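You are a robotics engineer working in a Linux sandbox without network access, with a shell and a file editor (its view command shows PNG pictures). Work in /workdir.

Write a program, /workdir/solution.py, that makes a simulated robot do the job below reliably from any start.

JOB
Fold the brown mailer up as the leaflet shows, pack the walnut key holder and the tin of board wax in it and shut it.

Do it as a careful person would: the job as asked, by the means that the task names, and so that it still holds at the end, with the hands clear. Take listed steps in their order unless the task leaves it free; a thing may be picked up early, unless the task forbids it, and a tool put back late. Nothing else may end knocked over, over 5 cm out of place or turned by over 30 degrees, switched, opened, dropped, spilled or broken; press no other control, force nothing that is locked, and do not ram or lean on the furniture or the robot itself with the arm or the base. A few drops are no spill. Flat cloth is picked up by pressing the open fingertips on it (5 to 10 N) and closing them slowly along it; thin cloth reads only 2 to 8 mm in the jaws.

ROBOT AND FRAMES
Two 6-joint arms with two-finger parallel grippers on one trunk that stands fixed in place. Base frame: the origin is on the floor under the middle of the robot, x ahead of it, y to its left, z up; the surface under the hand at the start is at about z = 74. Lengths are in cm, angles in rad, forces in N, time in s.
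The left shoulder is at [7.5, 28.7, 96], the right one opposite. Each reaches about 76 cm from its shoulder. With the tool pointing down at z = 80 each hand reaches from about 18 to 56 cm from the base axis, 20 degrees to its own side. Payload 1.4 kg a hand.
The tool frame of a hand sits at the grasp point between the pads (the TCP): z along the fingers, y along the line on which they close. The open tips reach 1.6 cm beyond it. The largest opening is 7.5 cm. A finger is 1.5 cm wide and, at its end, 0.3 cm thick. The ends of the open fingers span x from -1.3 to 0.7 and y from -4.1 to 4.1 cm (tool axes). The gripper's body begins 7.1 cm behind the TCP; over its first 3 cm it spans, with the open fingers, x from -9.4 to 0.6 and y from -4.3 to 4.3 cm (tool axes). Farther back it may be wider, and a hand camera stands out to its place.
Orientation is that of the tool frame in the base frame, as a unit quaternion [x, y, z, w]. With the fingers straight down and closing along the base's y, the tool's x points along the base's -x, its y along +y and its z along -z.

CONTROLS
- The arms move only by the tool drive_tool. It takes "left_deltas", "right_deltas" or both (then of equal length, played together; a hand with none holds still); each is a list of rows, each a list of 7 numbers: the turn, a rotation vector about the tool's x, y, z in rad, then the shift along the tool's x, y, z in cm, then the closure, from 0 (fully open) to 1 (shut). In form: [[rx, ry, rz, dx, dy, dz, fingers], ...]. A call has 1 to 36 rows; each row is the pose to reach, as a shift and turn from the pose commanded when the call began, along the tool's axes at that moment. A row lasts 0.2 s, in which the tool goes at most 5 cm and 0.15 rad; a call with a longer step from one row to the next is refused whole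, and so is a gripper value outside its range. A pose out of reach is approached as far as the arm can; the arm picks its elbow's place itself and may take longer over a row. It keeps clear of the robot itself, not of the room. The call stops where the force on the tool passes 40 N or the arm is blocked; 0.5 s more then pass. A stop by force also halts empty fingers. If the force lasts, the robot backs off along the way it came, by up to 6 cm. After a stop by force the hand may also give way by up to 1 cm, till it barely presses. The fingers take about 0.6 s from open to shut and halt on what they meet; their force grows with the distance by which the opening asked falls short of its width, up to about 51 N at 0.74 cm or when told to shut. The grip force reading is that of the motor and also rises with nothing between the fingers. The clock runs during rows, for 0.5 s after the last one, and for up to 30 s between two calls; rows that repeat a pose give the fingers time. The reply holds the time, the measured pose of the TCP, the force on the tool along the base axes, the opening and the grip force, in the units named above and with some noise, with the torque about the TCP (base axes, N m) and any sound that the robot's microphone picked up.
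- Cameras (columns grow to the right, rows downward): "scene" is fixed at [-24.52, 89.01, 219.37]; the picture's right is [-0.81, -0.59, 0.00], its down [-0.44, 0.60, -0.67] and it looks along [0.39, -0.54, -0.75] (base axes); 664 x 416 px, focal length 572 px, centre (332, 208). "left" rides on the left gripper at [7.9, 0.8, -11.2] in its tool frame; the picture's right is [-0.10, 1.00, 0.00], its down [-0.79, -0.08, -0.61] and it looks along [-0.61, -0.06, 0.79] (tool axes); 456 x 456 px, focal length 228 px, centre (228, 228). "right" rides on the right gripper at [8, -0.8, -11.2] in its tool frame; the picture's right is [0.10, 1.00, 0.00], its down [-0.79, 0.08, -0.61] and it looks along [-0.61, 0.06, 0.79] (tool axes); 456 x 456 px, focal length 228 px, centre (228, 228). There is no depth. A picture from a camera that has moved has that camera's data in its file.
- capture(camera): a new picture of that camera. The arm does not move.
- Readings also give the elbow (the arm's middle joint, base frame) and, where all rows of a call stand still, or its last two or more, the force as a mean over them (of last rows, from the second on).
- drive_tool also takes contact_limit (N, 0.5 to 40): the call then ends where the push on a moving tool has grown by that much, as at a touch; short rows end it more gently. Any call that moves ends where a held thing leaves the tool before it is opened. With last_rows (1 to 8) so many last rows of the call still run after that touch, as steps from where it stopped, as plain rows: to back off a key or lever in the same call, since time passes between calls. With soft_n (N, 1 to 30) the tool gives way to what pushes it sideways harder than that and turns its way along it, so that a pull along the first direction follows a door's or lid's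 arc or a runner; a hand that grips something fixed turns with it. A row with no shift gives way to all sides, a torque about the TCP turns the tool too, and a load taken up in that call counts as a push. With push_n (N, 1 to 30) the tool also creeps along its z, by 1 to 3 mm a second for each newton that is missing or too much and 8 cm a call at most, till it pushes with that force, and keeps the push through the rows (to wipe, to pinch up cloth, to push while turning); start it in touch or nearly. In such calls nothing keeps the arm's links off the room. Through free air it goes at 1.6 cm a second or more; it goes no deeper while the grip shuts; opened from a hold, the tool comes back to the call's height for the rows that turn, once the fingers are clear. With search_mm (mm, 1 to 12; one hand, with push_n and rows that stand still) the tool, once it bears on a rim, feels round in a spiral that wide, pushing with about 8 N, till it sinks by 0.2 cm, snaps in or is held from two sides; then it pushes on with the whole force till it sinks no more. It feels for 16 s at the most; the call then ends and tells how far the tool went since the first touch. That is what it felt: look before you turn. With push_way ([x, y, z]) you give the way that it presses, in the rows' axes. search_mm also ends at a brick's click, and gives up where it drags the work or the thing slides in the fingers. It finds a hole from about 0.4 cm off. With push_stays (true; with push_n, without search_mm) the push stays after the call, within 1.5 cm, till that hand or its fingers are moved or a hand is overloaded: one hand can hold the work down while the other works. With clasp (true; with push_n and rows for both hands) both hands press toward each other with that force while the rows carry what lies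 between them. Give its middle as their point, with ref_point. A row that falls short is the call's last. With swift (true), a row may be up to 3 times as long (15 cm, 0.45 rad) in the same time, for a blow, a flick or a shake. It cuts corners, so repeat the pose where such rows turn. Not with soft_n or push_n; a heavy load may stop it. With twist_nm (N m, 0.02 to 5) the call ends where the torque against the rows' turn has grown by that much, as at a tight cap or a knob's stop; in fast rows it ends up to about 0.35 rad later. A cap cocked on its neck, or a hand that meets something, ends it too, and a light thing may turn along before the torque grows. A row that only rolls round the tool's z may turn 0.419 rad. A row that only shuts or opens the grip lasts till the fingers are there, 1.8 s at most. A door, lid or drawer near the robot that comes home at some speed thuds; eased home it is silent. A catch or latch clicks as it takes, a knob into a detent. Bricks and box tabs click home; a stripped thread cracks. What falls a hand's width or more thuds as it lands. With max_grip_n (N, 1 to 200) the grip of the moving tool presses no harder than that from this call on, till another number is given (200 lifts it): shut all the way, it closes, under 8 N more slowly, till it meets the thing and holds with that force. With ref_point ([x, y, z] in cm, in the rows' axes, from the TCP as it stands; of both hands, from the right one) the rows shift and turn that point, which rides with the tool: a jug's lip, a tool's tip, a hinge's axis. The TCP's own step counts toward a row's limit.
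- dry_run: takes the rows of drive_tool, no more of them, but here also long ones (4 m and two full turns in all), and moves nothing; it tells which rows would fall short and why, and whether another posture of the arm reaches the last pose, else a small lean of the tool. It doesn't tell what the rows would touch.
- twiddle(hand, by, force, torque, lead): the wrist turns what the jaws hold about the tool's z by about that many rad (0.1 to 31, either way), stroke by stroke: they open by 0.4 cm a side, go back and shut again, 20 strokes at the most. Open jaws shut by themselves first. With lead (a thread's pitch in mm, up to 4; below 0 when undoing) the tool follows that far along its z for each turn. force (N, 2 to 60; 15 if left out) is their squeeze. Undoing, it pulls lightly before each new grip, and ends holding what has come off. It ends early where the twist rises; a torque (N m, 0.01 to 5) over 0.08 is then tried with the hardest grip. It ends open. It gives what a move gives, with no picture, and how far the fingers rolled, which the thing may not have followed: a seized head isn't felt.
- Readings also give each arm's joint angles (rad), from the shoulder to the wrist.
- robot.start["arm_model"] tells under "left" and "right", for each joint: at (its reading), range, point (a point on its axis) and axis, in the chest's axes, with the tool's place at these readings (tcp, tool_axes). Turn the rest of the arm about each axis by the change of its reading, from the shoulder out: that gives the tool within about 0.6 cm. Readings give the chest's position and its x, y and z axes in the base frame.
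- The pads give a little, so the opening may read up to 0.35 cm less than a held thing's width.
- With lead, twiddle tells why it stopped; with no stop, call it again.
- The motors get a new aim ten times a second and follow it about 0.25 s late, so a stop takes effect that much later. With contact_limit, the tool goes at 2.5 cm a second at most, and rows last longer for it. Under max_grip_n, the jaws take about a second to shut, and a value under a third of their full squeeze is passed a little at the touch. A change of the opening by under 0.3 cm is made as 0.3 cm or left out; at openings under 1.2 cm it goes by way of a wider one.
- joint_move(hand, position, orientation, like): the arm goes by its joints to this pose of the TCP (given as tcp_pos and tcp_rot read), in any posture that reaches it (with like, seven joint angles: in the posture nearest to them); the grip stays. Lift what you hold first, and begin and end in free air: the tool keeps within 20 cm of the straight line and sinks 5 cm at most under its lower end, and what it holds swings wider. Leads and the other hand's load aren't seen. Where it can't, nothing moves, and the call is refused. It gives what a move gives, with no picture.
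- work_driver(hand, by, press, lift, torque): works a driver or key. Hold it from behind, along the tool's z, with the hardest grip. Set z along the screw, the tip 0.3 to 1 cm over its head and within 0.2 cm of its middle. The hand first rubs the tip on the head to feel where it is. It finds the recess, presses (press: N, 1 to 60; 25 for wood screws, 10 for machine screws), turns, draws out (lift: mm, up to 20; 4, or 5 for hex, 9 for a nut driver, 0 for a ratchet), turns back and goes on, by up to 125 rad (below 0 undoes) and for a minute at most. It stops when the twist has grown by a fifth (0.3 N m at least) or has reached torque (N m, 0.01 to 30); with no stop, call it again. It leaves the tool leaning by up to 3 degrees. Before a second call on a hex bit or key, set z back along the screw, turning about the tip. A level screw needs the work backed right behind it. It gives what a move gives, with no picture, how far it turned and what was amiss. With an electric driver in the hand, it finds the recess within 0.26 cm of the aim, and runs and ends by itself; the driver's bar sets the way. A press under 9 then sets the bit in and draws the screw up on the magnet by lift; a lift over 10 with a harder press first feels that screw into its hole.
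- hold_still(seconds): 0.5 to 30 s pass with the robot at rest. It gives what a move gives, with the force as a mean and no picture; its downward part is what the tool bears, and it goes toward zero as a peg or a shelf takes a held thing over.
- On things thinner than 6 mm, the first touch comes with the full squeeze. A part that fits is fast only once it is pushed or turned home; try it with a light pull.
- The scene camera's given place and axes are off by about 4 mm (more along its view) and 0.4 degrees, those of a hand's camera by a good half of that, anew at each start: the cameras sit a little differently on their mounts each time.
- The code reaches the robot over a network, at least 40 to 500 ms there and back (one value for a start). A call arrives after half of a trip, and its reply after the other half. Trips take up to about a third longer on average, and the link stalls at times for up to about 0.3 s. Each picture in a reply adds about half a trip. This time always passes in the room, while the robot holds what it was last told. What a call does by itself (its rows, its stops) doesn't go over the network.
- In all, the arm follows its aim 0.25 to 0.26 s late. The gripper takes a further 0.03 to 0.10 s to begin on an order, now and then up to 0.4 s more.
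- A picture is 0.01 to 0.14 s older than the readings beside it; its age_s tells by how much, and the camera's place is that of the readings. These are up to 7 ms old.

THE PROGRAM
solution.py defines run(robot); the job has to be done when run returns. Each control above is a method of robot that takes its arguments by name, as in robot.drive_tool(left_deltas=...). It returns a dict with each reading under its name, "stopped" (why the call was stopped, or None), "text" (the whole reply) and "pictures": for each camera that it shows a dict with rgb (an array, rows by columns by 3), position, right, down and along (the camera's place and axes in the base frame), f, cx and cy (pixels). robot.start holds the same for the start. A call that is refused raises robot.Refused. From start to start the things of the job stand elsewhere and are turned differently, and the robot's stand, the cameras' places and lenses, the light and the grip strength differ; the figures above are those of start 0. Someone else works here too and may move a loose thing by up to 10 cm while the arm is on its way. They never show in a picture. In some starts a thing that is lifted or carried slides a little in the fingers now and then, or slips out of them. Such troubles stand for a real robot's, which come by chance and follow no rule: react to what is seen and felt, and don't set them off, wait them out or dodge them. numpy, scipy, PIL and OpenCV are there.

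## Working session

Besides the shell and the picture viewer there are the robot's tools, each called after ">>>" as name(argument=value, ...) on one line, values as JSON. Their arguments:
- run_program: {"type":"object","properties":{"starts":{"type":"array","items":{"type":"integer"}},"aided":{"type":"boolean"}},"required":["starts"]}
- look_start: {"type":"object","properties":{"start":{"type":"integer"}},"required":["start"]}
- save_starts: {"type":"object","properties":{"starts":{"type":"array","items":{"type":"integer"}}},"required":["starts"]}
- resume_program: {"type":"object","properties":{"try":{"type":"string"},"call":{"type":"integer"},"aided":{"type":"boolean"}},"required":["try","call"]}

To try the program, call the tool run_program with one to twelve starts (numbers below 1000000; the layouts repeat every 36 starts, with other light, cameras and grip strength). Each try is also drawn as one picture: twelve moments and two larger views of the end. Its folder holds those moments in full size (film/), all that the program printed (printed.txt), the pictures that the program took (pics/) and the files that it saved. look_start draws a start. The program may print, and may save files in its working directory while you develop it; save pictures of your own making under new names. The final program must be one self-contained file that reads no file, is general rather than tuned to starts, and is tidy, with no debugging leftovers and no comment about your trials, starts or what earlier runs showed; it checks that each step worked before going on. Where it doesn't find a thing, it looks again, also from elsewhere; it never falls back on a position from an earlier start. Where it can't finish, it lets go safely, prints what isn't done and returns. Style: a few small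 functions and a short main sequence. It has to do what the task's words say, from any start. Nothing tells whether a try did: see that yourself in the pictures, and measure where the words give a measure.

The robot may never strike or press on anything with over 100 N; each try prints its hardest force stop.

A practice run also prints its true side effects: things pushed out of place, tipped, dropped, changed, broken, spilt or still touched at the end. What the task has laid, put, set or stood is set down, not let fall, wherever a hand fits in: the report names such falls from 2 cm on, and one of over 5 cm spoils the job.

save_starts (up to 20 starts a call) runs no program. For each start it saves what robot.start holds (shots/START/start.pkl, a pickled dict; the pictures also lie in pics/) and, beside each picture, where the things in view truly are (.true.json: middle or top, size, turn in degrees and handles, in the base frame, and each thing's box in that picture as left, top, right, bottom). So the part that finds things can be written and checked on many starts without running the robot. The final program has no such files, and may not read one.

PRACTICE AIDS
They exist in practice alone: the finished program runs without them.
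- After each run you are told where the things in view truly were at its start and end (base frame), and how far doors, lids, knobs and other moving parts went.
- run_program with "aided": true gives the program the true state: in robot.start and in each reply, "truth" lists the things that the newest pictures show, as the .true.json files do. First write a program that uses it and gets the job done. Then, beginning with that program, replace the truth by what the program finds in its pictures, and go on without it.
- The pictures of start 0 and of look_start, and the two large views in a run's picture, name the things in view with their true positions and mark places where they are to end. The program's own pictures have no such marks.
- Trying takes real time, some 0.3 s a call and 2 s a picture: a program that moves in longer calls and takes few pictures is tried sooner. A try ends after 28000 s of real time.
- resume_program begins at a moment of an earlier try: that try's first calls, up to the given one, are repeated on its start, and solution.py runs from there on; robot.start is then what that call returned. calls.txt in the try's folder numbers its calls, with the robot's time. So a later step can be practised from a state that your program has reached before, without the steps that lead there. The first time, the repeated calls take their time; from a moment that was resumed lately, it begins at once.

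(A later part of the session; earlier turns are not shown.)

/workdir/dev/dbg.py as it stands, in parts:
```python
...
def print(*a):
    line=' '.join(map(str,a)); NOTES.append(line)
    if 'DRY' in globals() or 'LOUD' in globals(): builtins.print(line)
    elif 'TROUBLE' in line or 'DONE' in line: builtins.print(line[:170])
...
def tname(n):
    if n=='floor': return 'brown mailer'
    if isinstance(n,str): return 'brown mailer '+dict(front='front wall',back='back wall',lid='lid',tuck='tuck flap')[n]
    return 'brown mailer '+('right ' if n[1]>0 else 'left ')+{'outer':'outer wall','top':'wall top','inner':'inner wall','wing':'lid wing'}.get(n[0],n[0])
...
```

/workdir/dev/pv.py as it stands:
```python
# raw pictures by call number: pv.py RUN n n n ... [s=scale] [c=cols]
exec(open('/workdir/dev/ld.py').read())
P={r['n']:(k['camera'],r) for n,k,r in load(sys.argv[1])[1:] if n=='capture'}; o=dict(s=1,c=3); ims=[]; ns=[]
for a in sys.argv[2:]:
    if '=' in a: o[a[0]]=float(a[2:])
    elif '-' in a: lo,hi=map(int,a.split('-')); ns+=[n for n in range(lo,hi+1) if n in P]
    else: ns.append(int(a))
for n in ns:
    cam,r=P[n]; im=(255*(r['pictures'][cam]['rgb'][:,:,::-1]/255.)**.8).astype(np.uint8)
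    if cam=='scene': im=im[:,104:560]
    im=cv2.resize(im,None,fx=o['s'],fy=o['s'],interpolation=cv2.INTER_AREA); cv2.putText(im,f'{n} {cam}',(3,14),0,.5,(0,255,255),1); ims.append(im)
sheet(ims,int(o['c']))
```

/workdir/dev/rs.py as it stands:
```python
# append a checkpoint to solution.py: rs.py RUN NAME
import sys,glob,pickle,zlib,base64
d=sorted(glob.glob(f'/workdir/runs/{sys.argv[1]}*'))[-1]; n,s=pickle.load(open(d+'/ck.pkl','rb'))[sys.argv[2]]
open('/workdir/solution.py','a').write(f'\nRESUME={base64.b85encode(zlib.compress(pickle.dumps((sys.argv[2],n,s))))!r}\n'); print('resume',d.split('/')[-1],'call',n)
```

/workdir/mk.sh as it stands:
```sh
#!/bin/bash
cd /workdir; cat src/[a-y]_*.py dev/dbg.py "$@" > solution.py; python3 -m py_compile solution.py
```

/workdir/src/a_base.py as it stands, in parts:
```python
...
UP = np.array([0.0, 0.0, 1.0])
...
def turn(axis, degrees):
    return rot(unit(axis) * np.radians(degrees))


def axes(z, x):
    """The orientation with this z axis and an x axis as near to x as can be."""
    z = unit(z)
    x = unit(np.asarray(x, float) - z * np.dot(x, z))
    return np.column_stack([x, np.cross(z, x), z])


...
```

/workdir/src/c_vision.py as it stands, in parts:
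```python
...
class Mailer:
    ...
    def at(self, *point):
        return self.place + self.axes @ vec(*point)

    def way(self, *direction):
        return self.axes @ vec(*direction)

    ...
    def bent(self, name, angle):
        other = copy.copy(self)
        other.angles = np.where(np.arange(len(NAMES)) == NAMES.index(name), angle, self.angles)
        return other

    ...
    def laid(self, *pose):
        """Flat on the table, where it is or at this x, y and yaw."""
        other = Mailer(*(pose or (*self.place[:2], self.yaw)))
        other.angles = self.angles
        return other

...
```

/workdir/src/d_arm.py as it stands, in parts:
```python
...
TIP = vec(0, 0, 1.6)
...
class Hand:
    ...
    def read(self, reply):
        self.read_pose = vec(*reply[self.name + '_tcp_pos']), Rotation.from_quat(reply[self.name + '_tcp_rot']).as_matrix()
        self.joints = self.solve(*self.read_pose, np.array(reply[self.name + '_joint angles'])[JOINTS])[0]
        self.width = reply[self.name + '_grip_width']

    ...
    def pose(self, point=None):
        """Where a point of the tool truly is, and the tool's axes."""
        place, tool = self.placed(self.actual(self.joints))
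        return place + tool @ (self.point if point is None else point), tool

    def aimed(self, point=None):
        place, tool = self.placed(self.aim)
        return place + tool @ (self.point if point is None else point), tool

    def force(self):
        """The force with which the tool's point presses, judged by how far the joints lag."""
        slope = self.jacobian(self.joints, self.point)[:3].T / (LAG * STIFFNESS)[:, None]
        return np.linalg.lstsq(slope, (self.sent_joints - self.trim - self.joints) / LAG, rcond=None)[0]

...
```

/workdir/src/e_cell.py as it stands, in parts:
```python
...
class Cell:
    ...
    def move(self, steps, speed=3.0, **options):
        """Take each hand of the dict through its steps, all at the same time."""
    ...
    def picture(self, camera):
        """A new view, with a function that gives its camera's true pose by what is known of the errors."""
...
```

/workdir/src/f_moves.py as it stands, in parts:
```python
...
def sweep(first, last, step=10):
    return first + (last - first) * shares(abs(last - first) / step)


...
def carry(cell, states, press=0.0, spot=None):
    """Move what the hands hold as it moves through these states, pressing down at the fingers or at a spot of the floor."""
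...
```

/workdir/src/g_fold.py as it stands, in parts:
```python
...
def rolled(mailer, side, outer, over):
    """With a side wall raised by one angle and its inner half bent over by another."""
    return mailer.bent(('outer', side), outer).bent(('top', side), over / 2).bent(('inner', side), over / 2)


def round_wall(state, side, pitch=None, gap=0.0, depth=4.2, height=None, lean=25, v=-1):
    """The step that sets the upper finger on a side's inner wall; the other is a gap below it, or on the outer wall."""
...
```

```bash
cd /workdir; cat dev/fv.py; python3 dev/pv.py 077_start21 277-293 s=1 c=3; ls runs/077_start21/film | head -20
```

```text
# overlays of logged fits: fv.py RUN lo hi [scale cols]  (call numbers)
exec(open('/workdir/dev/ld.py').read())
d=sorted(glob.glob(f'/workdir/runs/{sys.argv[1]}*'))[-1]; lo,hi=map(int,sys.argv[2:4]); sc=float(sys.argv[4]) if sys.argv[4:] else .75
P={r['n']:r for n,k,r in load(sys.argv[1])[1:] if n=='capture'}; ims=[]
for f in pickle.load(open(d+'/fits.pkl','rb')):
    if lo<=f['n']<=hi:
        for n,cam,eye,ax in f['views']:
            v=View(P[n]['pictures'][cam]); v.eye,v.axes=eye,ax; v.rgb=255*(P[n]['pictures'][cam]['rgb']/255.)**.8
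            im=draw(thaw(Mailer,f['after']),v,max(sc,1)) if 'raw' not in sys.argv else cv2.resize(v.rgb[:,:,::-1].astype(np.uint8),None,fx=max(sc,1),fy=max(sc,1),interpolation=cv2.INTER_CUBIC)
            if sc<1: im=cv2.resize(im,None,fx=sc,fy=sc,interpolation=cv2.INTER_AREA)
            cv2.putText(im,f'{n} {cam}',(3,14),0,.5,(0,255,255),1); ims.append(im)
print(len(ims)); sheet(ims[:16],int(sys.argv[5]) if sys.argv[5:] else 4)
00_0s.png
01_34s.png
02_77s.png
03_118s.png
04_169s.png
05_227s.png
06_276s.png
07_383s.png
08_543s.png
09_675s.png
10_739s.png
11_783s.png
```

```bash
cd /workdir; cat > exp/k1.py <<'E'
LOUD=True
def peek(c,tag,h):
    c.picture('scene'); T=c.robot.T; g=lambda n:T[tname(n)]['now']; m=c.mailer.laid(); s=h.side; at,tool=h.pose(TIP)
    print(c.robot.n,tag,'o %.1f t %.1f i %.1f f %.1f b %.1f fe %.0f be %.0f'%(g(('outer',s)),g(('top',s)),g(('inner',s)),g('front'),g('back'),g(('front ear',s)),g(('back ear',s))),'w',h.width,(m.axes.T@(at-m.place)).round(1),(m.axes.T@h.force()).round(0),c.clicked)
def work(c):
    hand=c.left; flat=c.mailer.laid(); side=-1; c.clicked=False
    low=lambda gap,z:dict(round_wall(flat,side,89),at=flat.at((10.05-max(gap,1)/2)*side,-1,z),gap=gap,rows=4)
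    peek(c,'shut',hand)
    for grip,force in((3,19),(6,24),(10,30),(15,34)):
        c.move({hand:[dict(rows=4)]},max_grip_n=grip); peek(c,f'grip {grip}',hand)
        c.move({hand:[dict(push=-force*UP,rows=5),dict(push=-force*UP,rows=3)]},1.5); peek(c,f'press {force}',hand)
        if c.clicked: break
        c.move({hand:[dict(rows=4),low(2,1.2),low(2,2.2),low(0,2.2)]},max_grip_n=200); peek(c,'regrip',hand)
E
./mk.sh exp/k1.py; python3 dev/rs.py 077_start21 shut@284
```

```text
resume 077_start21 call 284
```

>>> resume_program(try="077_start21", call=284, aided=true)

```text
start 21: the program ran to its end; ended at 584 s after 25 calls; force stops 0; side effects: order box right back ear is still touched; order box left side is still touched; order box left inner is still touched; picture: runs/078_start21/film.png
truly, at the start (base frame, cm): brown mailer middle [45.2, 4.4, 74.1], turned 102.0 degrees; walnut key holder middle [40.9, 31.3, 74.9], turned -176.0 degrees; brown mailer inside top [44.8, 4.4, 74.3], turned 102.0 degrees; tin of board wax middle [48.1, -31.6, 74.9], turned -64.0 degrees; brown mailer right back ear middle [34.0, 14.5, 74.1], turned to 0.0 degrees (shut 90.0, open 0.0); brown mailer right wall top middle [41.8, 20.6, 74.1], turned to 0.0 degrees (shut 90.0, open 0.0); brown mailer right inner wall middle [41.1, 24.0, 74.1], turned to 0.0 degrees (shut 90.0, open 0.0); brown mailer right outer wall middle [42.5, 17.2, 74.1], turned to -0.0 degrees (shut 90.0, open 0.0); brown mailer right lid wing middle [25.3, 11.6, 74.1], turned to 0.0 degrees (shut 90.0, open 0.0); brown mailer right front ear middle [51.5, 18.1, 74.1], turned to -0.0 degrees (shut 90.0, open 0.0); brown mailer back wall middle [36.3, 2.6, 74.1], turned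 to -0.0 degrees (shut 90.0, open 0.0); brown mailer lid middle [27.6, 0.8, 74.1], turned to -0.0 degrees (shut 90.0, open 0.0); brown mailer front wall middle [54.0, 6.3, 74.1], turned to 0.0 degrees (shut 90.0, open 0.0); brown mailer tuck flap middle [19.2, -0.9, 74.1], turned to -0.0 degrees (shut 90.0, open 0.0); brown mailer left back ear middle [38.9, -9.2, 74.1], turned to 0.0 degrees (shut 90.0, open 0.0); brown mailer left lid wing middle [29.7, -10.0, 74.1], turned to 0.0 degrees (shut 90.0, open 0.0)
truly, at the end (base frame, cm): brown mailer middle [40.7, 8.5, 74.2], turned -93.0 degrees; walnut key holder middle [34.5, 46.1, 74.9], turned 179.0 degrees; brown mailer inside top [41.1, 8.5, 74.3], turned -93.0 degrees; tin of board wax middle [48.1, -31.6, 74.9], turned -64.0 degrees; brown mailer left front ear middle [37.6, 18.2, 77.4], turned to 89.9 degrees (shut 90.0, open 0.0); brown mailer right back ear middle [43.5, -1.3, 77.1], turned to 86.0 degrees (shut 90.0, open 0.0); brown mailer left outer wall middle [41.2, 18.3, 77.3], turned to 90.4 degrees (shut 90.0, open 0.0); brown mailer left inner wall middle [41.2, 17.7, 77.7], turned to 120.4 degrees (shut 90.0, open 0.0); brown mailer left wall top middle [41.2, 18.0, 80.7], turned to 59.1 degrees (shut 90.0, open 0.0); brown mailer right front ear middle [36.7, -1.2, 77.4], turned to 81.3 degrees (shut 90.0, open 0.0); brown mailer right outer wall middle [40.1, -4.5, 74.2], turned to 0.6 degrees (shut 90.0, open 0.0); brown mailer left back ear middle [44.4, 17.9, 77.1], turned to 89.9 degrees (shut 90.0, open 0.0); brown mailer right wall top middle [40.0, -7.9, 74.2], turned to 0.0 degrees (shut 90.0, open 0.0); brown mailer right lid wing middle [46.0, -2.8, 86.3], turned to 0.1 degrees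 (shut 90.0, open 0.0); brown mailer front wall middle [34.5, 8.8, 77.3], turned to 84.3 degrees (shut 90.0, open 0.0); brown mailer back wall middle [46.6, 8.3, 77.3], turned to 91.4 degrees (shut 90.0, open 0.0)
truly, parts that move: brown mailer right back ear turns from 90 (shut) to 0 (open) degrees: 0 at the start, -11.5 to 149.8 on the way, 86 at the end; brown mailer right wall top turns from 90 (shut) to 0 (open) degrees: 0 at the start, 0 to 0.1 on the way, 0 at the end; brown mailer right inner wall turns from 90 (shut) to 0 (open) degrees: 0 at the start, 0 to 0 on the way, 0 at the end; brown mailer right outer wall turns from 90 (shut) to 0 (open) degrees: -0 at the start, -0 to 8.8 on the way, 0.6 at the end; brown mailer right lid wing turns from 90 (shut) to 0 (open) degrees: 0 at the start, 0 to 0.1 on the way, 0.1 at the end; brown mailer right front ear turns from 90 (shut) to 0 (open) degrees: -0 at the start, -78.9 to 155.2 on the way, 81.3 at the end; brown mailer back wall turns from 90 (shut) to 0 (open) degrees: -0 at the start, -0.3 to 148.1 on the way, 91.4 at the end; brown mailer lid turns from 90 (shut) to 0 (open) degrees: -0 at the start, -1.3 to 2.3 on the way, -1 at the end
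285 shut o 90.0 t 67.9 i 112.1 f 84.5 b 91.3 fe 90 be 90 w 0.86 [-9.1 -0.4  2.2] [ 0.  2. -7.] False
287 grip 3 o 90.1 t 67.7 i 112.2 f 84.5 b 91.3 fe 90 be 90 w 0.93 [-9.1 -0.4  2.2] [ 0.  2. -6.] False
289 press 19 o 90.1 t 67.4 i 112.5 f 84.5 b 91.2 fe 90 be 90 w 0.99 [-9.3 -1.8  0.5] [-1. -3. -9.] False
291 regrip o 90.3 t 61.3 i 118.4 f 84.4 b 91.3 fe 90 be 90 w 0.83 [-9.7 -1.8  1.4] [0. 1. 1.] False
293 grip 6 o 90.4 t 61.3 i 118.4 f 84.4 b 91.3 fe 90 be 90 w 0.9 [-9.8 -1.8  1.4] [0. 0. 1.] False
295 press 24 o 90.3 t 63.3 i 116.5 f 84.3 b 91.2 fe 90 be 90 w 0.93 [-9.7 -2.8  0.5] [ -1.  -3. -13.] False
297 regrip o 90.4 t 60.2 i 119.4 f 84.3 b 91.3 fe 90 be 90 w 0.83 [-10.1  -2.4   1.2] [1. 1. 1.] False
299 grip 10 o 90.4 t 60.1 i 119.4 f 84.3 b 91.4 fe 90 be 90 w 0.9 [-10.1  -2.4   1.2] [1. 1. 1.] False
301 press 30 o 90.3 t 61.6 i 118.1 f 84.3 b 91.3 fe 90 be 90 w 0.9 [-10.   -2.7   0.9] [ -1.  -2. -21.] False
303 regrip o 90.4 t 59.4 i 120.2 f 84.3 b 91.4 fe 90 be 90 w 0.83 [-10.   -2.5   1.4] [ 1.  2. -2.] False
305 grip 15 o 90.4 t 59.4 i 120.1 f 84.3 b 91.4 fe 90 be 90 w 0.86 [-10.   -2.4   1.4] [ 1.  2. -1.] False
307 press 34 o 90.4 t 61.1 i 118.6 f 84.3 b 91.4 fe 90 be 90 w 0.9 [-10.   -2.6   1.2] [ -0.  -1. -23.] False
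309 regrip o 90.4 t 59.1 i 120.4 f 84.3 b 91.4 fe 90 be 90 w 0.83 [-9.9 -2.2  1.4] [ 1.  1. -1.] False
DONE
```

```bash
cd /workdir; cat > exp/peek.py <<'E'
LOUD=True
def peek(c,tag,h):
    c.picture('scene'); T=c.robot.T; g=lambda n:T[tname(n)]['now']; m=c.mailer.laid(); s=h.side; at,tool=h.pose(TIP)
    print(c.robot.n,tag,'o %.1f t %.1f i %.1f f %.1f b %.1f fe %.0f be %.0f'%(g(('outer',s)),g(('top',s)),g(('inner',s)),g('front'),g('back'),g(('front ear',s)),g(('back ear',s))),'w',h.width,(m.axes.T@(at-m.place)).round(1),(m.axes.T@h.force()).round(0),'tilt %.0f'%np.degrees((m.axes.T@tool)[0,2]*s),c.clicked)
E
cat > exp/k2.py <<'E'
def work(c):
    hand=c.left; flat=c.mailer.laid(); side=-1; c.clicked=False
    def low(gap,z,tilt=0): return dict(round_wall(flat,side,89-tilt),at=flat.at((10.05-max(gap,1)/2+5*np.tan(np.radians(tilt)))*side,-1,z),gap=gap,rows=4)
    for gap in (1.4,2.2,3.2):
        c.move({hand:[low(gap,2)]},max_grip_n=200); peek(c,f'gap {gap}',hand)
    c.move({hand:[low(3.2,2,10)]}); peek(c,'tilt',hand)
    c.move({hand:[dict(low(1.9,2,10),gap=0,rows=8)]},max_grip_n=6); peek(c,'grip 6',hand)
    if not c.clicked:
        c.move({hand:[dict(push=-19*UP,rows=5),dict(push=-19*UP,rows=3)]},1.5); peek(c,'press',hand)
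    if not c.clicked:
        c.move({hand:[dict(push=-19*UP,rows=5)]},1.5,max_grip_n=14); peek(c,'grip 14',hand)
E
./mk.sh exp/peek.py exp/k2.py; python3 dev/rs.py 077_start21 shut@284
```

```text
resume 077_start21 call 284
```

>>> resume_program(try="077_start21", call=284, aided=true)

```text
start 21: the program ran to its end; ended at 563 s after 14 calls; force stops 0; side effects: order box right back ear is still touched; order box left side is still touched; order box left inner is still touched; picture: runs/079_start21/film.png
truly, at the start (base frame, cm): brown mailer middle [45.2, 4.4, 74.1], turned 102.0 degrees; walnut key holder middle [40.9, 31.3, 74.9], turned -176.0 degrees; brown mailer inside top [44.8, 4.4, 74.3], turned 102.0 degrees; tin of board wax middle [48.1, -31.6, 74.9], turned -64.0 degrees; brown mailer right back ear middle [34.0, 14.5, 74.1], turned to 0.0 degrees (shut 90.0, open 0.0); brown mailer right wall top middle [41.8, 20.6, 74.1], turned to 0.0 degrees (shut 90.0, open 0.0); brown mailer right inner wall middle [41.1, 24.0, 74.1], turned to 0.0 degrees (shut 90.0, open 0.0); brown mailer right outer wall middle [42.5, 17.2, 74.1], turned to -0.0 degrees (shut 90.0, open 0.0); brown mailer right lid wing middle [25.3, 11.6, 74.1], turned to 0.0 degrees (shut 90.0, open 0.0); brown mailer right front ear middle [51.5, 18.1, 74.1], turned to -0.0 degrees (shut 90.0, open 0.0); brown mailer back wall middle [36.3, 2.6, 74.1], turned to -0.0 degrees (shut 90.0, open 0.0); brown mailer lid middle [27.6, 0.8, 74.1], turned to -0.0 degrees (shut 90.0, open 0.0); brown mailer front wall middle [54.0, 6.3, 74.1], turned to 0.0 degrees (shut 90.0, open 0.0); brown mailer tuck flap middle [19.2, -0.9, 74.1], turned to -0.0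 degrees (shut 90.0, open 0.0); brown mailer left back ear middle [38.9, -9.2, 74.1], turned to 0.0 degrees (shut 90.0, open 0.0); brown mailer left lid wing middle [29.7, -10.0, 74.1], turned to 0.0 degrees (shut 90.0, open 0.0)
truly, at the end (base frame, cm): brown mailer middle [40.8, 8.4, 74.1], turned -92.0 degrees; walnut key holder middle [34.5, 46.1, 74.9], turned 179.0 degrees; tin of board wax middle [48.1, -31.6, 74.9], turned -64.0 degrees; brown mailer left front ear middle [37.6, 18.0, 77.4], turned to 89.5 degrees (shut 90.0, open 0.0); brown mailer right back ear middle [43.6, -1.4, 77.1], turned to 86.7 degrees (shut 90.0, open 0.0); brown mailer left outer wall middle [41.2, 18.2, 77.3], turned to 89.7 degrees (shut 90.0, open 0.0); brown mailer left inner wall middle [41.2, 17.3, 77.7], turned to 109.7 degrees (shut 90.0, open 0.0); brown mailer left wall top middle [41.2, 17.9, 80.6], turned to 63.5 degrees (shut 90.0, open 0.0); brown mailer right front ear middle [36.8, -1.3, 77.4], turned to 81.3 degrees (shut 90.0, open 0.0); brown mailer right outer wall middle [40.3, -4.6, 74.2], turned to 0.7 degrees (shut 90.0, open 0.0); brown mailer right wall top middle [40.2, -8.1, 74.2], turned to 0.0 degrees (shut 90.0, open 0.0); brown mailer right lid wing middle [46.1, -2.9, 86.3], turned to 0.1 degrees (shut 90.0, open 0.0); brown mailer front wall middle [34.6, 8.6, 77.3], turned to 84.5 degrees (shut 90.0, open 0.0); brown mailer back wall middle [46.6, 8.2, 77.3], turned to 91.3 degrees (shut 90.0, open 0.0); brown mailer right inner wall middle [40.0, -11.5, 74.3], turned to 0.0 degrees (shut 90.0, open 0.0); brown mailer left lid wing middle [47.1, 19.2, 86.3], turned to -1.1 degrees (shut 90.0, open 0.0)
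truly, parts that move: brown mailer right back ear turns from 90 (shut) to 0 (open) degrees: 0 at the start, 0 to 89.3 on the way, 86.7 at the end; brown mailer right wall top turns from 90 (shut) to 0 (open) degrees: 0 at the start, 0 to 0 on the way, 0 at the end; brown mailer right inner wall turns from 90 (shut) to 0 (open) degrees: 0 at the start, 0 to 0 on the way, 0 at the end; brown mailer right outer wall turns from 90 (shut) to 0 (open) degrees: -0 at the start, -0 to 0.7 on the way, 0.7 at the end; brown mailer right lid wing turns from 90 (shut) to 0 (open) degrees: 0 at the start, 0 to 0.1 on the way, 0.1 at the end; brown mailer right front ear turns from 90 (shut) to 0 (open) degrees: -0 at the start, -0 to 81.3 on the way, 81.3 at the end; brown mailer back wall turns from 90 (shut) to 0 (open) degrees: -0 at the start, -0 to 91.3 on the way, 91.3 at the end; brown mailer lid turns from 90 (shut) to 0 (open) degrees: -0 at the start, -0 to -0 on the way, -0 at the end
286 gap 1.4 o 89.9 t 66.9 i 110.3 f 84.5 b 91.3 fe 90 be 88 w 1.47 [-9.1 -0.6  2.1] [ 0. -1.  3.] tilt -1 False
288 gap 2.2 o 89.3 t 64.2 i 105.0 f 84.5 b 91.3 fe 89 be 88 w 2.18 [-8.8 -0.9  2. ] [-0.  0. -1.] tilt -1 False
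290 gap 3.2 o 88.6 t 60.9 i 99.5 f 84.5 b 91.3 fe 89 be 88 w 3.17 [-8.4 -1.1  2. ] [-0.  0. -1.] tilt -1 False
292 tilt o 89.0 t 59.8 i 104.9 f 84.5 b 91.3 fe 89 be 88 w 3.17 [-9.1 -1.4  1.9] [-0.  0.  2.] tilt -10 False
294 grip 6 o 89.7 t 61.1 i 111.5 f 84.5 b 91.3 fe 90 be 88 w 1.57 [-9.4 -1.2  1.9] [-2. -1.  5.] tilt -11 False
296 press o 89.7 t 62.8 i 110.2 f 84.5 b 91.3 fe 90 be 88 w 1.57 [-9.4 -1.3  1.9] [ -2.  -2. -12.] tilt -11 False
298 grip 14 o 89.7 t 63.5 i 109.7 f 84.5 b 91.3 fe 90 be 88 w 1.54 [-9.4 -1.3  1.8] [ -2.  -2. -12.] tilt -11 False
DONE
```

```bash
cd /workdir; cat > exp/k3.py <<'E'
def work(c):
    hand=c.left; flat=c.mailer.laid(); side=-1; c.clicked=False
    at,tool=hand.pose(TIP); corner=at+4.3*UP
    c.move({hand:[dict(at=at,tool=tool,rows=5)]},max_grip_n=15); peek(c,'grip',hand)
    for a in (6,12,18,24):
        spin=turn(flat.way(0,-side,0),a)
        c.move({hand:[dict(at=corner+spin@(at-corner),tool=spin@tool,rows=4,push=-4*UP)]}); peek(c,f'tilt {a}',hand)
        if c.clicked: break
E
./mk.sh exp/peek.py exp/k3.py; python3 dev/rs.py 077_start21 shut@284
```

```text
resume 077_start21 call 284
```

>>> resume_program(try="077_start21", call=284, aided=true)

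```text
start 21: the program ran to its end; ended at 556 s after 10 calls; force stops 0; side effects: order box right back ear is still touched; order box left side is still touched; order box left inner is still touched; picture: runs/080_start21/film.png
truly, at the start (base frame, cm): brown mailer middle [45.2, 4.4, 74.1], turned 102.0 degrees; walnut key holder middle [40.9, 31.3, 74.9], turned -176.0 degrees; brown mailer inside top [44.8, 4.4, 74.3], turned 102.0 degrees; tin of board wax middle [48.1, -31.6, 74.9], turned -64.0 degrees; brown mailer right back ear middle [34.0, 14.5, 74.1], turned to 0.0 degrees (shut 90.0, open 0.0); brown mailer right wall top middle [41.8, 20.6, 74.1], turned to 0.0 degrees (shut 90.0, open 0.0); brown mailer right inner wall middle [41.1, 24.0, 74.1], turned to 0.0 degrees (shut 90.0, open 0.0); brown mailer right outer wall middle [42.5, 17.2, 74.1], turned to -0.0 degrees (shut 90.0, open 0.0); brown mailer right lid wing middle [25.3, 11.6, 74.1], turned to 0.0 degrees (shut 90.0, open 0.0); brown mailer right front ear middle [51.5, 18.1, 74.1], turned to -0.0 degrees (shut 90.0, open 0.0); brown mailer back wall middle [36.3, 2.6, 74.1], turned to -0.0 degrees (shut 90.0, open 0.0); brown mailer lid middle [27.6, 0.8, 74.1], turned to -0.0 degrees (shut 90.0, open 0.0); brown mailer front wall middle [54.0, 6.3, 74.1], turned to 0.0 degrees (shut 90.0, open 0.0); brown mailer tuck flap middle [19.2, -0.9, 74.1], turned to -0.0 degrees (shut 90.0, open 0.0); brown mailer left back ear middle [38.9, -9.2, 74.1], turned to 0.0 degrees (shut 90.0, open 0.0); brown mailer left lid wing middle [29.7, -10.0, 74.1], turned to 0.0 degrees (shut 90.0, open 0.0)
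truly, at the end (base frame, cm): brown mailer middle [40.8, 7.8, 74.1], turned -91.0 degrees; walnut key holder middle [34.5, 46.1, 74.9], turned 179.0 degrees; tin of board wax middle [48.1, -31.6, 74.9], turned -64.0 degrees; brown mailer left outer wall middle [41.0, 17.7, 77.3], turned to 90.4 degrees (shut 90.0, open 0.0); brown mailer left inner wall middle [41.0, 17.0, 77.6], turned to 110.3 degrees (shut 90.0, open 0.0); brown mailer right back ear middle [43.9, -1.7, 77.1], turned to 89.0 degrees (shut 90.0, open 0.0); brown mailer left front ear middle [37.4, 17.4, 77.4], turned to 90.0 degrees (shut 90.0, open 0.0); brown mailer left wall top middle [41.0, 17.3, 80.6], turned to 69.7 degrees (shut 90.0, open 0.0); brown mailer right front ear middle [37.1, -2.0, 77.4], turned to 81.3 degrees (shut 90.0, open 0.0); brown mailer right outer wall middle [40.6, -5.2, 74.2], turned to 0.7 degrees (shut 90.0, open 0.0); brown mailer right wall top middle [40.6, -8.6, 74.2], turned to 0.0 degrees (shut 90.0, open 0.0); brown mailer right lid wing middle [46.4, -3.3, 86.3], turned to 0.1 degrees (shut 90.0, open 0.0); brown mailer back wall middle [46.7, 7.8, 77.3], turned to 91.2 degrees (shut 90.0, open 0.0); brown mailer front wall middle [34.6, 7.9, 77.3], turned to 84.5 degrees (shut 90.0, open 0.0); brown mailer left lid wing middle [46.8, 18.8, 86.3], turned to -0.6 degrees (shut 90.0, open 0.0); brown mailer right inner wall middle [40.5, -12.1, 74.3], turned to 0.0 degrees (shut 90.0, open 0.0)
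truly, parts that move: brown mailer right back ear turns from 90 (shut) to 0 (open) degrees: 0 at the start, 0 to 89.3 on the way, 89 at the end; brown mailer right wall top turns from 90 (shut) to 0 (open) degrees: 0 at the start, 0 to 0 on the way, 0 at the end; brown mailer right inner wall turns from 90 (shut) to 0 (open) degrees: 0 at the start, 0 to 0 on the way, 0 at the end; brown mailer right outer wall turns from 90 (shut) to 0 (open) degrees: -0 at the start, -0 to 0.7 on the way, 0.7 at the end; brown mailer right lid wing turns from 90 (shut) to 0 (open) degrees: 0 at the start, 0 to 0.1 on the way, 0.1 at the end; brown mailer right front ear turns from 90 (shut) to 0 (open) degrees: -0 at the start, -0 to 81.3 on the way, 81.3 at the end; brown mailer back wall turns from 90 (shut) to 0 (open) degrees: -0 at the start, -0 to 91.4 on the way, 91.2 at the end; brown mailer lid turns from 90 (shut) to 0 (open) degrees: -0 at the start, -0 to -0 on the way, -0 at the end
286 grip o 90.1 t 67.7 i 112.3 f 84.5 b 91.4 fe 90 be 88 w 0.9 [-9.  -0.5  2.2] [-0. -1.  4.] tilt -1 False
288 tilt 6 o 90.4 t 67.9 i 112.1 f 84.5 b 91.3 fe 90 be 88 w 0.96 [-8.9 -0.4  2.2] [-1. -1. -1.] tilt 3 False
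290 tilt 12 o 90.4 t 68.5 i 111.5 f 84.5 b 91.3 fe 90 be 88 w 1.25 [-9.1 -0.4  2.2] [-1. -1.  2.] tilt 8 False
292 tilt 18 o 90.4 t 69.1 i 110.9 f 84.5 b 91.2 fe 90 be 88 w 1.63 [-9.2 -0.4  2.1] [-1. -2.  4.] tilt 12 False
294 tilt 24 o 90.4 t 69.7 i 110.3 f 84.5 b 91.2 fe 90 be 88 w 2.08 [-9.4 -0.4  2.1] [-1. -2.  5.] tilt 17 False
DONE
```

```bash
cd /workdir; cat > exp/k4.py <<'E'
def work(c):
    cell=c; hand=c.left; side=-1; c.clicked=False
    c.mailer = rolled(c.mailer.laid(), side, 80, 44)
    carry(cell, [cell.mailer.bent('back', 91)], 8)
    flat=c.mailer.laid()
    roll=lambda a,**k: dict(round_wall(rolled(flat, side, 90, a), side, depth=np.interp(a, (55, 90, 150), (3.7, 3.9, 4.8)), height=np.interp(a, (55, 90, 150), (2.2, 2, 1.6))),
                    push=-np.interp(a, (40, 90), (0, 4)) * UP, rows=2)
    c.move({hand:[roll(a) for a in sweep(45,95)]},1.5); peek(c,'95',hand)
    st=flat.bent(('outer',side),90).bent(('top',side),85).bent(('inner',side),40)
    p=round_wall(st,side,depth=2.3,height=2.2); print(p['gap'])
    c.move({hand:[dict(p,push=-4*UP,rows=5)]},1.5); peek(c,'corner',hand)
    for f in (12,20,28):
        c.move({hand:[dict(push=-f*UP,rows=5)]},1.5); peek(c,f'push {f}',hand)
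    c.move({hand:[roll(a) for a in sweep(120,150)]},1.5); peek(c,'150',hand)
    low = [dict(round_wall(flat, side, 89), at=flat.at((10.05 - max(gap, 1) / 2) * side, -1, 1.6), gap=gap, rows=4) for gap in (3, 0)]
    c.move({hand:low[:1]},1.5); peek(c,'gap 3',hand)
    c.move({hand:low[1:]},1.5,max_grip_n=6); peek(c,'shut',hand)
E
./mk.sh exp/peek.py exp/k4.py; python3 dev/rs.py 077_start21 stood@281
```

```text
resume 077_start21 call 281
```

>>> resume_program(try="077_start21", call=281, aided=true)

```text
start 21: the program ran to its end; ended at 559 s after 18 calls; force stops 0; side effects: order box right back ear is still touched; order box left side is still touched; order box left inner is still touched; picture: runs/081_start21/film.png
truly, at the start (base frame, cm): brown mailer middle [45.2, 4.4, 74.1], turned 102.0 degrees; walnut key holder middle [40.9, 31.3, 74.9], turned -176.0 degrees; brown mailer inside top [44.8, 4.4, 74.3], turned 102.0 degrees; tin of board wax middle [48.1, -31.6, 74.9], turned -64.0 degrees; brown mailer right back ear middle [34.0, 14.5, 74.1], turned to 0.0 degrees (shut 90.0, open 0.0); brown mailer right wall top middle [41.8, 20.6, 74.1], turned to 0.0 degrees (shut 90.0, open 0.0); brown mailer right inner wall middle [41.1, 24.0, 74.1], turned to 0.0 degrees (shut 90.0, open 0.0); brown mailer right outer wall middle [42.5, 17.2, 74.1], turned to -0.0 degrees (shut 90.0, open 0.0); brown mailer right lid wing middle [25.3, 11.6, 74.1], turned to 0.0 degrees (shut 90.0, open 0.0); brown mailer right front ear middle [51.5, 18.1, 74.1], turned to -0.0 degrees (shut 90.0, open 0.0); brown mailer back wall middle [36.3, 2.6, 74.1], turned to -0.0 degrees (shut 90.0, open 0.0); brown mailer lid middle [27.6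, 0.8, 74.1], turned to -0.0 degrees (shut 90.0, open 0.0); brown mailer front wall middle [54.0, 6.3, 74.1], turned to 0.0 degrees (shut 90.0, open 0.0); brown mailer tuck flap middle [19.2, -0.9, 74.1], turned to -0.0 degrees (shut 90.0, open 0.0); brown mailer left back ear middle [38.9, -9.2, 74.1], turned to 0.0 degrees (shut 90.0, open 0.0); brown mailer left lid wing middle [29.7, -10.0, 74.1], turned to 0.0 degrees (shut 90.0, open 0.0)
truly, at the end (base frame, cm): brown mailer middle [40.8, 7.9, 74.2], turned -90.0 degrees; walnut key holder middle [34.5, 46.1, 74.9], turned 179.0 degrees; brown mailer inside top [41.2, 7.9, 74.3], turned -90.0 degrees; tin of board wax middle [48.1, -31.6, 74.9], turned -64.0 degrees; brown mailer left inner wall middle [40.8, 16.1, 77.5], turned to 66.7 degrees (shut 90.0, open 0.0); brown mailer left outer wall middle [40.8, 17.8, 77.3], turned to 89.1 degrees (shut 90.0, open 0.0); brown mailer right back ear middle [44.0, -1.6, 77.1], turned to 89.3 degrees (shut 90.0, open 0.0); brown mailer left front ear middle [37.4, 17.4, 77.3], turned to 89.4 degrees (shut 90.0, open 0.0); brown mailer left wall top middle [40.8, 17.5, 80.4], turned to 95.2 degrees (shut 90.0, open 0.0); brown mailer left back ear middle [44.1, 17.4, 77.1], turned to 89.5 degrees (shut 90.0, open 0.0); brown mailer right front ear middle [37.3, -2.0, 77.3], turned to 81.3 degrees (shut 90.0, open 0.0); brown mailer right outer wall middle [40.8, -5.1, 74.2], turned to 0.8 degrees (shut 90.0, open 0.0); brown mailer right wall top middle [40.8, -8.6, 74.2], turned to 0.1 degrees (shut 90.0, open 0.0); brown mailer right lid wing middle [46.6, -3.1, 86.3], turned to 0.1 degrees (shut 90.0, open 0.0); brown mailer front wall middle [34.7, 7.9, 77.3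], turned to 86.1 degrees (shut 90.0, open 0.0); brown mailer back wall middle [46.7, 7.9, 77.3], turned to 91.1 degrees (shut 90.0, open 0.0)
truly, parts that move: brown mailer right back ear turns from 90 (shut) to 0 (open) degrees: 0 at the start, -11.5 to 149.8 on the way, 89.3 at the end; brown mailer right wall top turns from 90 (shut) to 0 (open) degrees: 0 at the start, 0 to 0.1 on the way, 0.1 at the end; brown mailer right inner wall turns from 90 (shut) to 0 (open) degrees: 0 at the start, 0 to 0 on the way, 0 at the end; brown mailer right outer wall turns from 90 (shut) to 0 (open) degrees: -0 at the start, -0 to 8.8 on the way, 0.8 at the end; brown mailer right lid wing turns from 90 (shut) to 0 (open) degrees: 0 at the start, 0 to 0.1 on the way, 0.1 at the end; brown mailer right front ear turns from 90 (shut) to 0 (open) degrees: -0 at the start, -78.9 to 155.2 on the way, 81.3 at the end; brown mailer back wall turns from 90 (shut) to 0 (open) degrees: -0 at the start, -0.3 to 148.1 on the way, 91.1 at the end; brown mailer lid turns from 90 (shut) to 0 (open) degrees: -0 at the start, -1.3 to 2.3 on the way, -1 at the end
284 95 o 90.2 t 67.3 i 19.7 f 84.5 b 91.5 fe 90 be 90 w 6.5 [-8.2 -0.2  4.7] [ 4.  1. -9.] tilt -36 False
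4.074725778542053
286 corner o 87.5 t 82.2 i 29.9 f 84.5 b 91.2 fe 89 be 89 w 3.9 [-7.9 -0.1  4.6] [-4. -2. -2.] tilt -39 False
288 push 12 o 87.6 t 88.1 i 44.7 f 84.5 b 91.2 fe 89 be 89 w 4.03 [-8.2 -0.3  3.9] [ -3.  -2. -10.] tilt -38 False
290 push 20 o 88.4 t 94.8 i 41.7 f 84.5 b 91.2 fe 89 be 90 w 4.1 [-8.1 -0.4  3.7] [ -4.  -2. -17.] tilt -38 False
292 push 28 o 88.6 t 97.5 i 41.5 f 84.5 b 91.2 fe 89 be 90 w 4.13 [-7.8 -0.7  3.3] [ -7.  -3. -22.] tilt -38 False
294 150 o 89.1 t 98.1 i 62.9 f 86.1 b 91.2 fe 90 be 90 w 3.42 [-8.  -1.8  1.4] [-1.  1. -7.] tilt -13 False
297 gap 3 o 89.0 t 97.6 i 60.0 f 86.1 b 91.1 fe 89 be 90 w 3.07 [-8.1 -0.9  1.7] [-1. -1.  1.] tilt -2 False
299 shut o 89.1 t 95.2 i 66.7 f 86.1 b 91.1 fe 89 be 90 w 2.5 [-8.4 -0.7  1.7] [-1. -0.  0.] tilt -3 False
DONE
```

```bash
cd /workdir; python3 - <<'E'
s=open('exp/k4.py').read()
s=s.replace("for f in (12,20,28):","for f in (14,):").replace("    c.move({hand:low[1:]},1.5,max_grip_n=6); peek(c,'shut',hand)\n","""    c.move({hand:low[1:]},1.5,max_grip_n=10); peek(c,'shut 10',hand)
    for g in (16,25,200):
        if not c.clicked: c.move({hand:[dict(rows=3)]},1.5,max_grip_n=g); peek(c,f'shut {g}',hand)
""")
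open('exp/k5.py','w').write(s)
E
./mk.sh exp/peek.py exp/k5.py; python3 dev/rs.py 077_start21 stood@281
```

```text
resume 077_start21 call 281
```

>>> resume_program(try="077_start21", call=281, aided=true)

```text
start 21: the program ran to its end; ended at 561 s after 21 calls; force stops 0; side effects: order box right back ear is still touched; order box left side is still touched; order box left inner is still touched; picture: runs/082_start21/film.png
truly, at the start (base frame, cm): brown mailer middle [45.2, 4.4, 74.1], turned 102.0 degrees; walnut key holder middle [40.9, 31.3, 74.9], turned -176.0 degrees; brown mailer inside top [44.8, 4.4, 74.3], turned 102.0 degrees; tin of board wax middle [48.1, -31.6, 74.9], turned -64.0 degrees; brown mailer right back ear middle [34.0, 14.5, 74.1], turned to 0.0 degrees (shut 90.0, open 0.0); brown mailer right wall top middle [41.8, 20.6, 74.1], turned to 0.0 degrees (shut 90.0, open 0.0); brown mailer right inner wall middle [41.1, 24.0, 74.1], turned to 0.0 degrees (shut 90.0, open 0.0); brown mailer right outer wall middle [42.5, 17.2, 74.1], turned to -0.0 degrees (shut 90.0, open 0.0); brown mailer right lid wing middle [25.3, 11.6, 74.1], turned to 0.0 degrees (shut 90.0, open 0.0); brown mailer right front ear middle [51.5, 18.1, 74.1], turned to -0.0 degrees (shut 90.0, open 0.0); brown mailer back wall middle [36.3, 2.6, 74.1], turned to -0.0 degrees (shut 90.0, open 0.0); brown mailer lid middle [27.6, 0.8, 74.1], turned to -0.0 degrees (shut 90.0, open 0.0); brown mailer front wall middle [54.0, 6.3, 74.1], turned to 0.0 degrees (shut 90.0, open 0.0); brown mailer tuck flap middle [19.2, -0.9, 74.1], turned to -0.0 degrees (shut 90.0, open 0.0); brown mailer left back ear middle [38.9, -9.2, 74.1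], turned to 0.0 degrees (shut 90.0, open 0.0); brown mailer left lid wing middle [29.7, -10.0, 74.1], turned to 0.0 degrees (shut 90.0, open 0.0)
truly, at the end (base frame, cm): brown mailer middle [40.9, 8.0, 74.2], turned -91.0 degrees; walnut key holder middle [34.5, 46.1, 74.9], turned 179.0 degrees; tin of board wax middle [48.1, -31.6, 74.9], turned -64.0 degrees; brown mailer left outer wall middle [41.1, 17.8, 77.3], turned to 90.0 degrees (shut 90.0, open 0.0); brown mailer left inner wall middle [41.1, 17.2, 77.6], turned to 111.7 degrees (shut 90.0, open 0.0); brown mailer right back ear middle [43.9, -1.6, 77.1], turned to 88.3 degrees (shut 90.0, open 0.0); brown mailer left front ear middle [37.6, 17.6, 77.3], turned to 89.6 degrees (shut 90.0, open 0.0); brown mailer left wall top middle [41.1, 17.5, 80.6], turned to 68.3 degrees (shut 90.0, open 0.0); brown mailer left back ear middle [44.3, 17.5, 77.1], turned to 89.6 degrees (shut 90.0, open 0.0); brown mailer right front ear middle [37.2, -1.8, 77.3], turned to 81.3 degrees (shut 90.0, open 0.0); brown mailer right outer wall middle [40.6, -5.0, 74.2], turned to 0.7 degrees (shut 90.0, open 0.0); brown mailer right wall top middle [40.6, -8.5, 74.2], turned to 0.1 degrees (shut 90.0, open 0.0); brown mailer right lid wing middle [46.3, -3.1, 86.3], turned to 0.1 degrees (shut 90.0, open 0.0); brown mailer back wall middle [46.7, 7.9, 77.3], turned to 91.1 degrees (shut 90.0, open 0.0); brown mailer front wall middle [34.8, 8.1, 77.3], turned to 86.0 degrees (shut 90.0, open 0.0); brown mailer right inner wall middle [40.5, -11.9, 74.3], turned to 0.0 degrees (shut 90.0, open 0.0)
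truly, parts that move: brown mailer right back ear turns from 90 (shut) to 0 (open) degrees: 0 at the start, 0 to 95.8 on the way, 88.3 at the end; brown mailer right wall top turns from 90 (shut) to 0 (open) degrees: 0 at the start, 0 to 0.1 on the way, 0.1 at the end; brown mailer right inner wall turns from 90 (shut) to 0 (open) degrees: 0 at the start, 0 to 0 on the way, 0 at the end; brown mailer right outer wall turns from 90 (shut) to 0 (open) degrees: -0 at the start, -0 to 1.2 on the way, 0.7 at the end; brown mailer right lid wing turns from 90 (shut) to 0 (open) degrees: 0 at the start, 0 to 0.1 on the way, 0.1 at the end; brown mailer right front ear turns from 90 (shut) to 0 (open) degrees: -0 at the start, -0 to 81.4 on the way, 81.3 at the end; brown mailer back wall turns from 90 (shut) to 0 (open) degrees: -0 at the start, -0 to 91.4 on the way, 91.1 at the end; brown mailer lid turns from 90 (shut) to 0 (open) degrees: -0 at the start, -0 to -0 on the way, -0 at the end
284 95 o 90.2 t 67.5 i 19.7 f 84.5 b 91.4 fe 90 be 90 w 6.5 [-8.3 -0.1  4.6] [ 4.  2. -9.] tilt -36 False
4.074725778542053
286 corner o 86.7 t 90.0 i 18.5 f 84.5 b 91.3 fe 89 be 89 w 4.16 [-8.  -0.1  4.5] [-4. -2. -3.] tilt -39 False
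288 push 14 o 87.6 t 88.8 i 44.4 f 84.5 b 91.2 fe 89 be 89 w 4.19 [-8.3 -0.2  3.8] [ -3.  -2. -11.] tilt -38 False
291 150 o 89.1 t 97.6 i 63.6 f 86.0 b 91.2 fe 89 be 90 w 3.42 [-8.2 -1.7  1.5] [ 0.  2. -8.] tilt -13 False
294 gap 3 o 89.0 t 97.6 i 60.4 f 86.0 b 91.1 fe 89 be 90 w 3.07 [-8.1 -0.9  1.7] [-1. -0. -1.] tilt -2 False
296 shut 10 o 89.0 t 89.6 i 74.6 f 86.0 b 91.1 fe 89 be 90 w 2.27 [-8.4 -0.7  1.8] [-2. -0.  1.] tilt -3 False
298 shut 16 o 89.0 t 87.4 i 77.7 f 86.0 b 91.1 fe 89 be 90 w 2.18 [-8.5 -0.7  1.8] [-1. -0.  0.] tilt -3 False
300 shut 25 o 89.7 t 69.8 i 105.8 f 86.0 b 91.1 fe 90 be 90 w 1.38 [-8.8 -0.7  1.8] [-1. -1.  1.] tilt -3 False
302 shut 200 o 90.0 t 68.3 i 111.7 f 86.0 b 91.1 fe 90 be 90 w 0.86 [-9.3 -0.7  1.9] [-0. -0. -1.] tilt -1 False
DONE
```

```bash
cd /workdir; cat > exp/k6.py <<'E'
def work(c):
    cell=c; hand=c.left; side=-1; c.clicked=False
    c.mailer = rolled(c.mailer.laid(), side, 80, 44)
    carry(cell, [cell.mailer.bent('back', 91)], 8)
    flat=c.mailer.laid()
    roll=lambda a,**k: dict(round_wall(rolled(flat, side, 90, a), side, depth=np.interp(a, (55, 90, 150), (3.7, 3.9, 4.8)), height=np.interp(a, (55, 90, 150), (2.2, 2, 1.6))),
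                    push=-np.interp(a, (40, 90), (0, 4)) * UP, rows=2)
    c.move({hand:[roll(a) for a in sweep(45,150)]},1.5); peek(c,'150',hand)
    low = [dict(round_wall(flat, side, 89), at=flat.at((10.05 - max(gap, 1) / 2) * side, -1, 1.6), gap=gap, rows=4) for gap in (3, 1.4)]
    c.move({hand:low[:1]},1.5); peek(c,'gap 3',hand)
    c.move({hand:low[1:]},1.5); peek(c,'gap 1.4',hand)
    at,tool=hand.aimed(TIP); corner=at+4.3*UP
    for a in (4,8,12,16,20):
        spin=turn(flat.way(0,-side,0),a)
        c.move({hand:[dict(at=corner+spin@(at-corner),tool=spin@tool,rows=5)]}); peek(c,f'tilt {a}',hand)
        if c.clicked: break
E
./mk.sh exp/peek.py exp/k6.py; python3 dev/rs.py 077_start21 stood@281
```

```text
resume 077_start21 call 281
```

>>> resume_program(try="077_start21", call=281, aided=true)

```text
start 21: the program ran to its end; ended at 561 s after 18 calls; force stops 0; side effects: order box right back ear is still touched; order box left side is still touched; order box left inner is still touched; picture: runs/083_start21/film.png
truly, at the start (base frame, cm): brown mailer middle [45.2, 4.4, 74.1], turned 102.0 degrees; walnut key holder middle [40.9, 31.3, 74.9], turned -176.0 degrees; brown mailer inside top [44.8, 4.4, 74.3], turned 102.0 degrees; tin of board wax middle [48.1, -31.6, 74.9], turned -64.0 degrees; brown mailer right back ear middle [34.0, 14.5, 74.1], turned to 0.0 degrees (shut 90.0, open 0.0); brown mailer right wall top middle [41.8, 20.6, 74.1], turned to 0.0 degrees (shut 90.0, open 0.0); brown mailer right inner wall middle [41.1, 24.0, 74.1], turned to 0.0 degrees (shut 90.0, open 0.0); brown mailer right outer wall middle [42.5, 17.2, 74.1], turned to -0.0 degrees (shut 90.0, open 0.0); brown mailer right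 lid wing middle [25.3, 11.6, 74.1], turned to 0.0 degrees (shut 90.0, open 0.0); brown mailer right front ear middle [51.5, 18.1, 74.1], turned to -0.0 degrees (shut 90.0, open 0.0); brown mailer back wall middle [36.3, 2.6, 74.1], turned to -0.0 degrees (shut 90.0, open 0.0); brown mailer lid middle [27.6, 0.8, 74.1], turned to -0.0 degrees (shut 90.0, open 0.0); brown mailer front wall middle [54.0, 6.3, 74.1], turned to 0.0 degrees (shut 90.0, open 0.0); brown mailer tuck flap middle [19.2, -0.9, 74.1], turned to -0.0 degrees (shut 90.0, open 0.0); brown mailer left back ear middle [38.9, -9.2, 74.1], turned to 0.0 degrees (shut 90.0, open 0.0); brown mailer left lid wing middle [29.7, -10.0, 74.1], turned to 0.0 degrees (shut 90.0, open 0.0)
truly, at the end (base frame, cm): brown mailer middle [40.9, 7.9, 74.3], turned -91.0 degrees; walnut key holder middle [34.5, 46.1, 74.9], turned 179.0 degrees; tin of board wax middle [48.1, -31.6, 74.9], turned -64.0 degrees; brown mailer left outer wall middle [41.0, 17.7, 77.6], turned to 90.4 degrees (shut 90.0, open 0.0); brown mailer left inner wall middle [41.0, 17.1, 77.9], turned to 114.3 degrees (shut 90.0, open 0.0); brown mailer right back ear middle [44.0, -1.7, 77.1], turned to 89.2 degrees (shut 90.0, open 0.0); brown mailer left front ear middle [37.5, 17.4, 77.7], turned to 90.0 degrees (shut 90.0, open 0.0); brown mailer left wall top middle [41.0, 17.3, 80.9], turned to 65.6 degrees (shut 90.0, open 0.0); brown mailer left back ear middle [44.2, 17.3, 77.4], turned to 90.0 degrees (shut 90.0, open 0.0); brown mailer right front ear middle [37.2, -1.9, 77.4], turned to 81.3 degrees (shut 90.0, open 0.0); brown mailer right outer wall middle [40.8, -5.1, 74.1], turned to 0.9 degrees (shut 90.0, open 0.0); brown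 mailer right wall top middle [40.7, -8.5, 74.2], turned to 0.0 degrees (shut 90.0, open 0.0); brown mailer right lid wing middle [46.5, -3.4, 86.2], turned to 0.1 degrees (shut 90.0, open 0.0); brown mailer back wall middle [46.8, 7.8, 77.5], turned to 91.4 degrees (shut 90.0, open 0.0); brown mailer front wall middle [34.7, 8.0, 77.4], turned to 84.5 degrees (shut 90.0, open 0.0); brown mailer right inner wall middle [40.7, -12.0, 74.2], turned to 0.0 degrees (shut 90.0, open 0.0)
truly, parts that move: brown mailer right back ear turns from 90 (shut) to 0 (open) degrees: 0 at the start, 0 to 95.8 on the way, 89.2 at the end; brown mailer right wall top turns from 90 (shut) to 0 (open) degrees: 0 at the start, 0 to 0 on the way, 0 at the end; brown mailer right inner wall turns from 90 (shut) to 0 (open) degrees: 0 at the start, 0 to 0 on the way, 0 at the end; brown mailer right outer wall turns from 90 (shut) to 0 (open) degrees: -0 at the start, -0 to 0.9 on the way, 0.9 at the end; brown mailer right lid wing turns from 90 (shut) to 0 (open) degrees: 0 at the start, 0 to 0.1 on the way, 0.1 at the end; brown mailer right front ear turns from 90 (shut) to 0 (open) degrees: -0 at the start, -0 to 81.4 on the way, 81.3 at the end; brown mailer back wall turns from 90 (shut) to 0 (open) degrees: -0 at the start, -0 to 91.4 on the way, 91.4 at the end; brown mailer lid turns from 90 (shut) to 0 (open) degrees: -0 at the start, -0 to -0 on the way, -0 at the end
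285 150 o 88.9 t 71.9 i 93.9 f 84.5 b 91.3 fe 89 be 90 w 3.39 [-8.5 -1.8  1.2] [-0.  0. -3.] tilt -12 False
287 gap 3 o 88.9 t 70.8 i 94.1 f 84.5 b 91.3 fe 89 be 90 w 3.01 [-8.1 -1.6  1.3] [-1.  0.  1.] tilt -2 False
289 gap 1.4 o 89.7 t 69.8 i 105.9 f 84.5 b 91.3 fe 90 be 90 w 1.41 [-8.7 -1.2  1.4] [-1.  0.  0.] tilt -2 False
291 tilt 4 o 89.8 t 69.4 i 107.2 f 84.5 b 91.3 fe 90 be 90 w 1.41 [-8.8 -1.   1.5] [-2. -0.  1.] tilt 1 False
293 tilt 8 o 89.9 t 69.1 i 109.8 f 84.5 b 91.3 fe 90 be 90 w 1.41 [-9.1 -0.6  1.6] [-1. -1.  1.] tilt 5 False
295 tilt 12 o 90.4 t 66.8 i 113.1 f 84.5 b 91.3 fe 90 be 90 w 1.31 [-9.1 -0.7  1.7] [-2. -2.  5.] tilt 7 False
297 tilt 16 o 90.4 t 66.5 i 113.4 f 84.5 b 91.3 fe 90 be 90 w 1.41 [-9.2 -0.5  1.8] [-2. -3. 10.] tilt 9 False
299 tilt 20 o 90.4 t 65.6 i 114.3 f 84.5 b 91.4 fe 90 be 90 w 1.66 [-9.3 -0.4  2. ] [-2. -3.  9.] tilt 13 False
DONE
```

```bash
cd /workdir; python3 - <<'E'
s=open('exp/k6.py').read()
s=s.replace("""    c.move({hand:[roll(a) for a in sweep(45,150)]},1.5); peek(c,'150',hand)
""","""    p=round_wall(flat.bent(('outer',side),90).bent(('top',side),85).bent(('inner',side),40),side,depth=2.3,height=2.2)
    c.move({hand:[roll(a) for a in sweep(45,95)]+[dict(p,push=-4*UP,rows=5),dict(push=-12*UP,rows=5)]+[roll(a) for a in sweep(120,150)]},1.5); peek(c,'150',hand)
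""").replace("tool=spin@tool,rows=5)","tool=spin@tool,rows=5,push=-4*UP)").replace("(4,8,12,16,20)","(4,8,11,14,18)")
open('exp/k7.py','w').write(s)
E
./mk.sh exp/peek.py exp/k7.py; python3 dev/rs.py 077_start21 stood@281
```

```text
resume 077_start21 call 281
```

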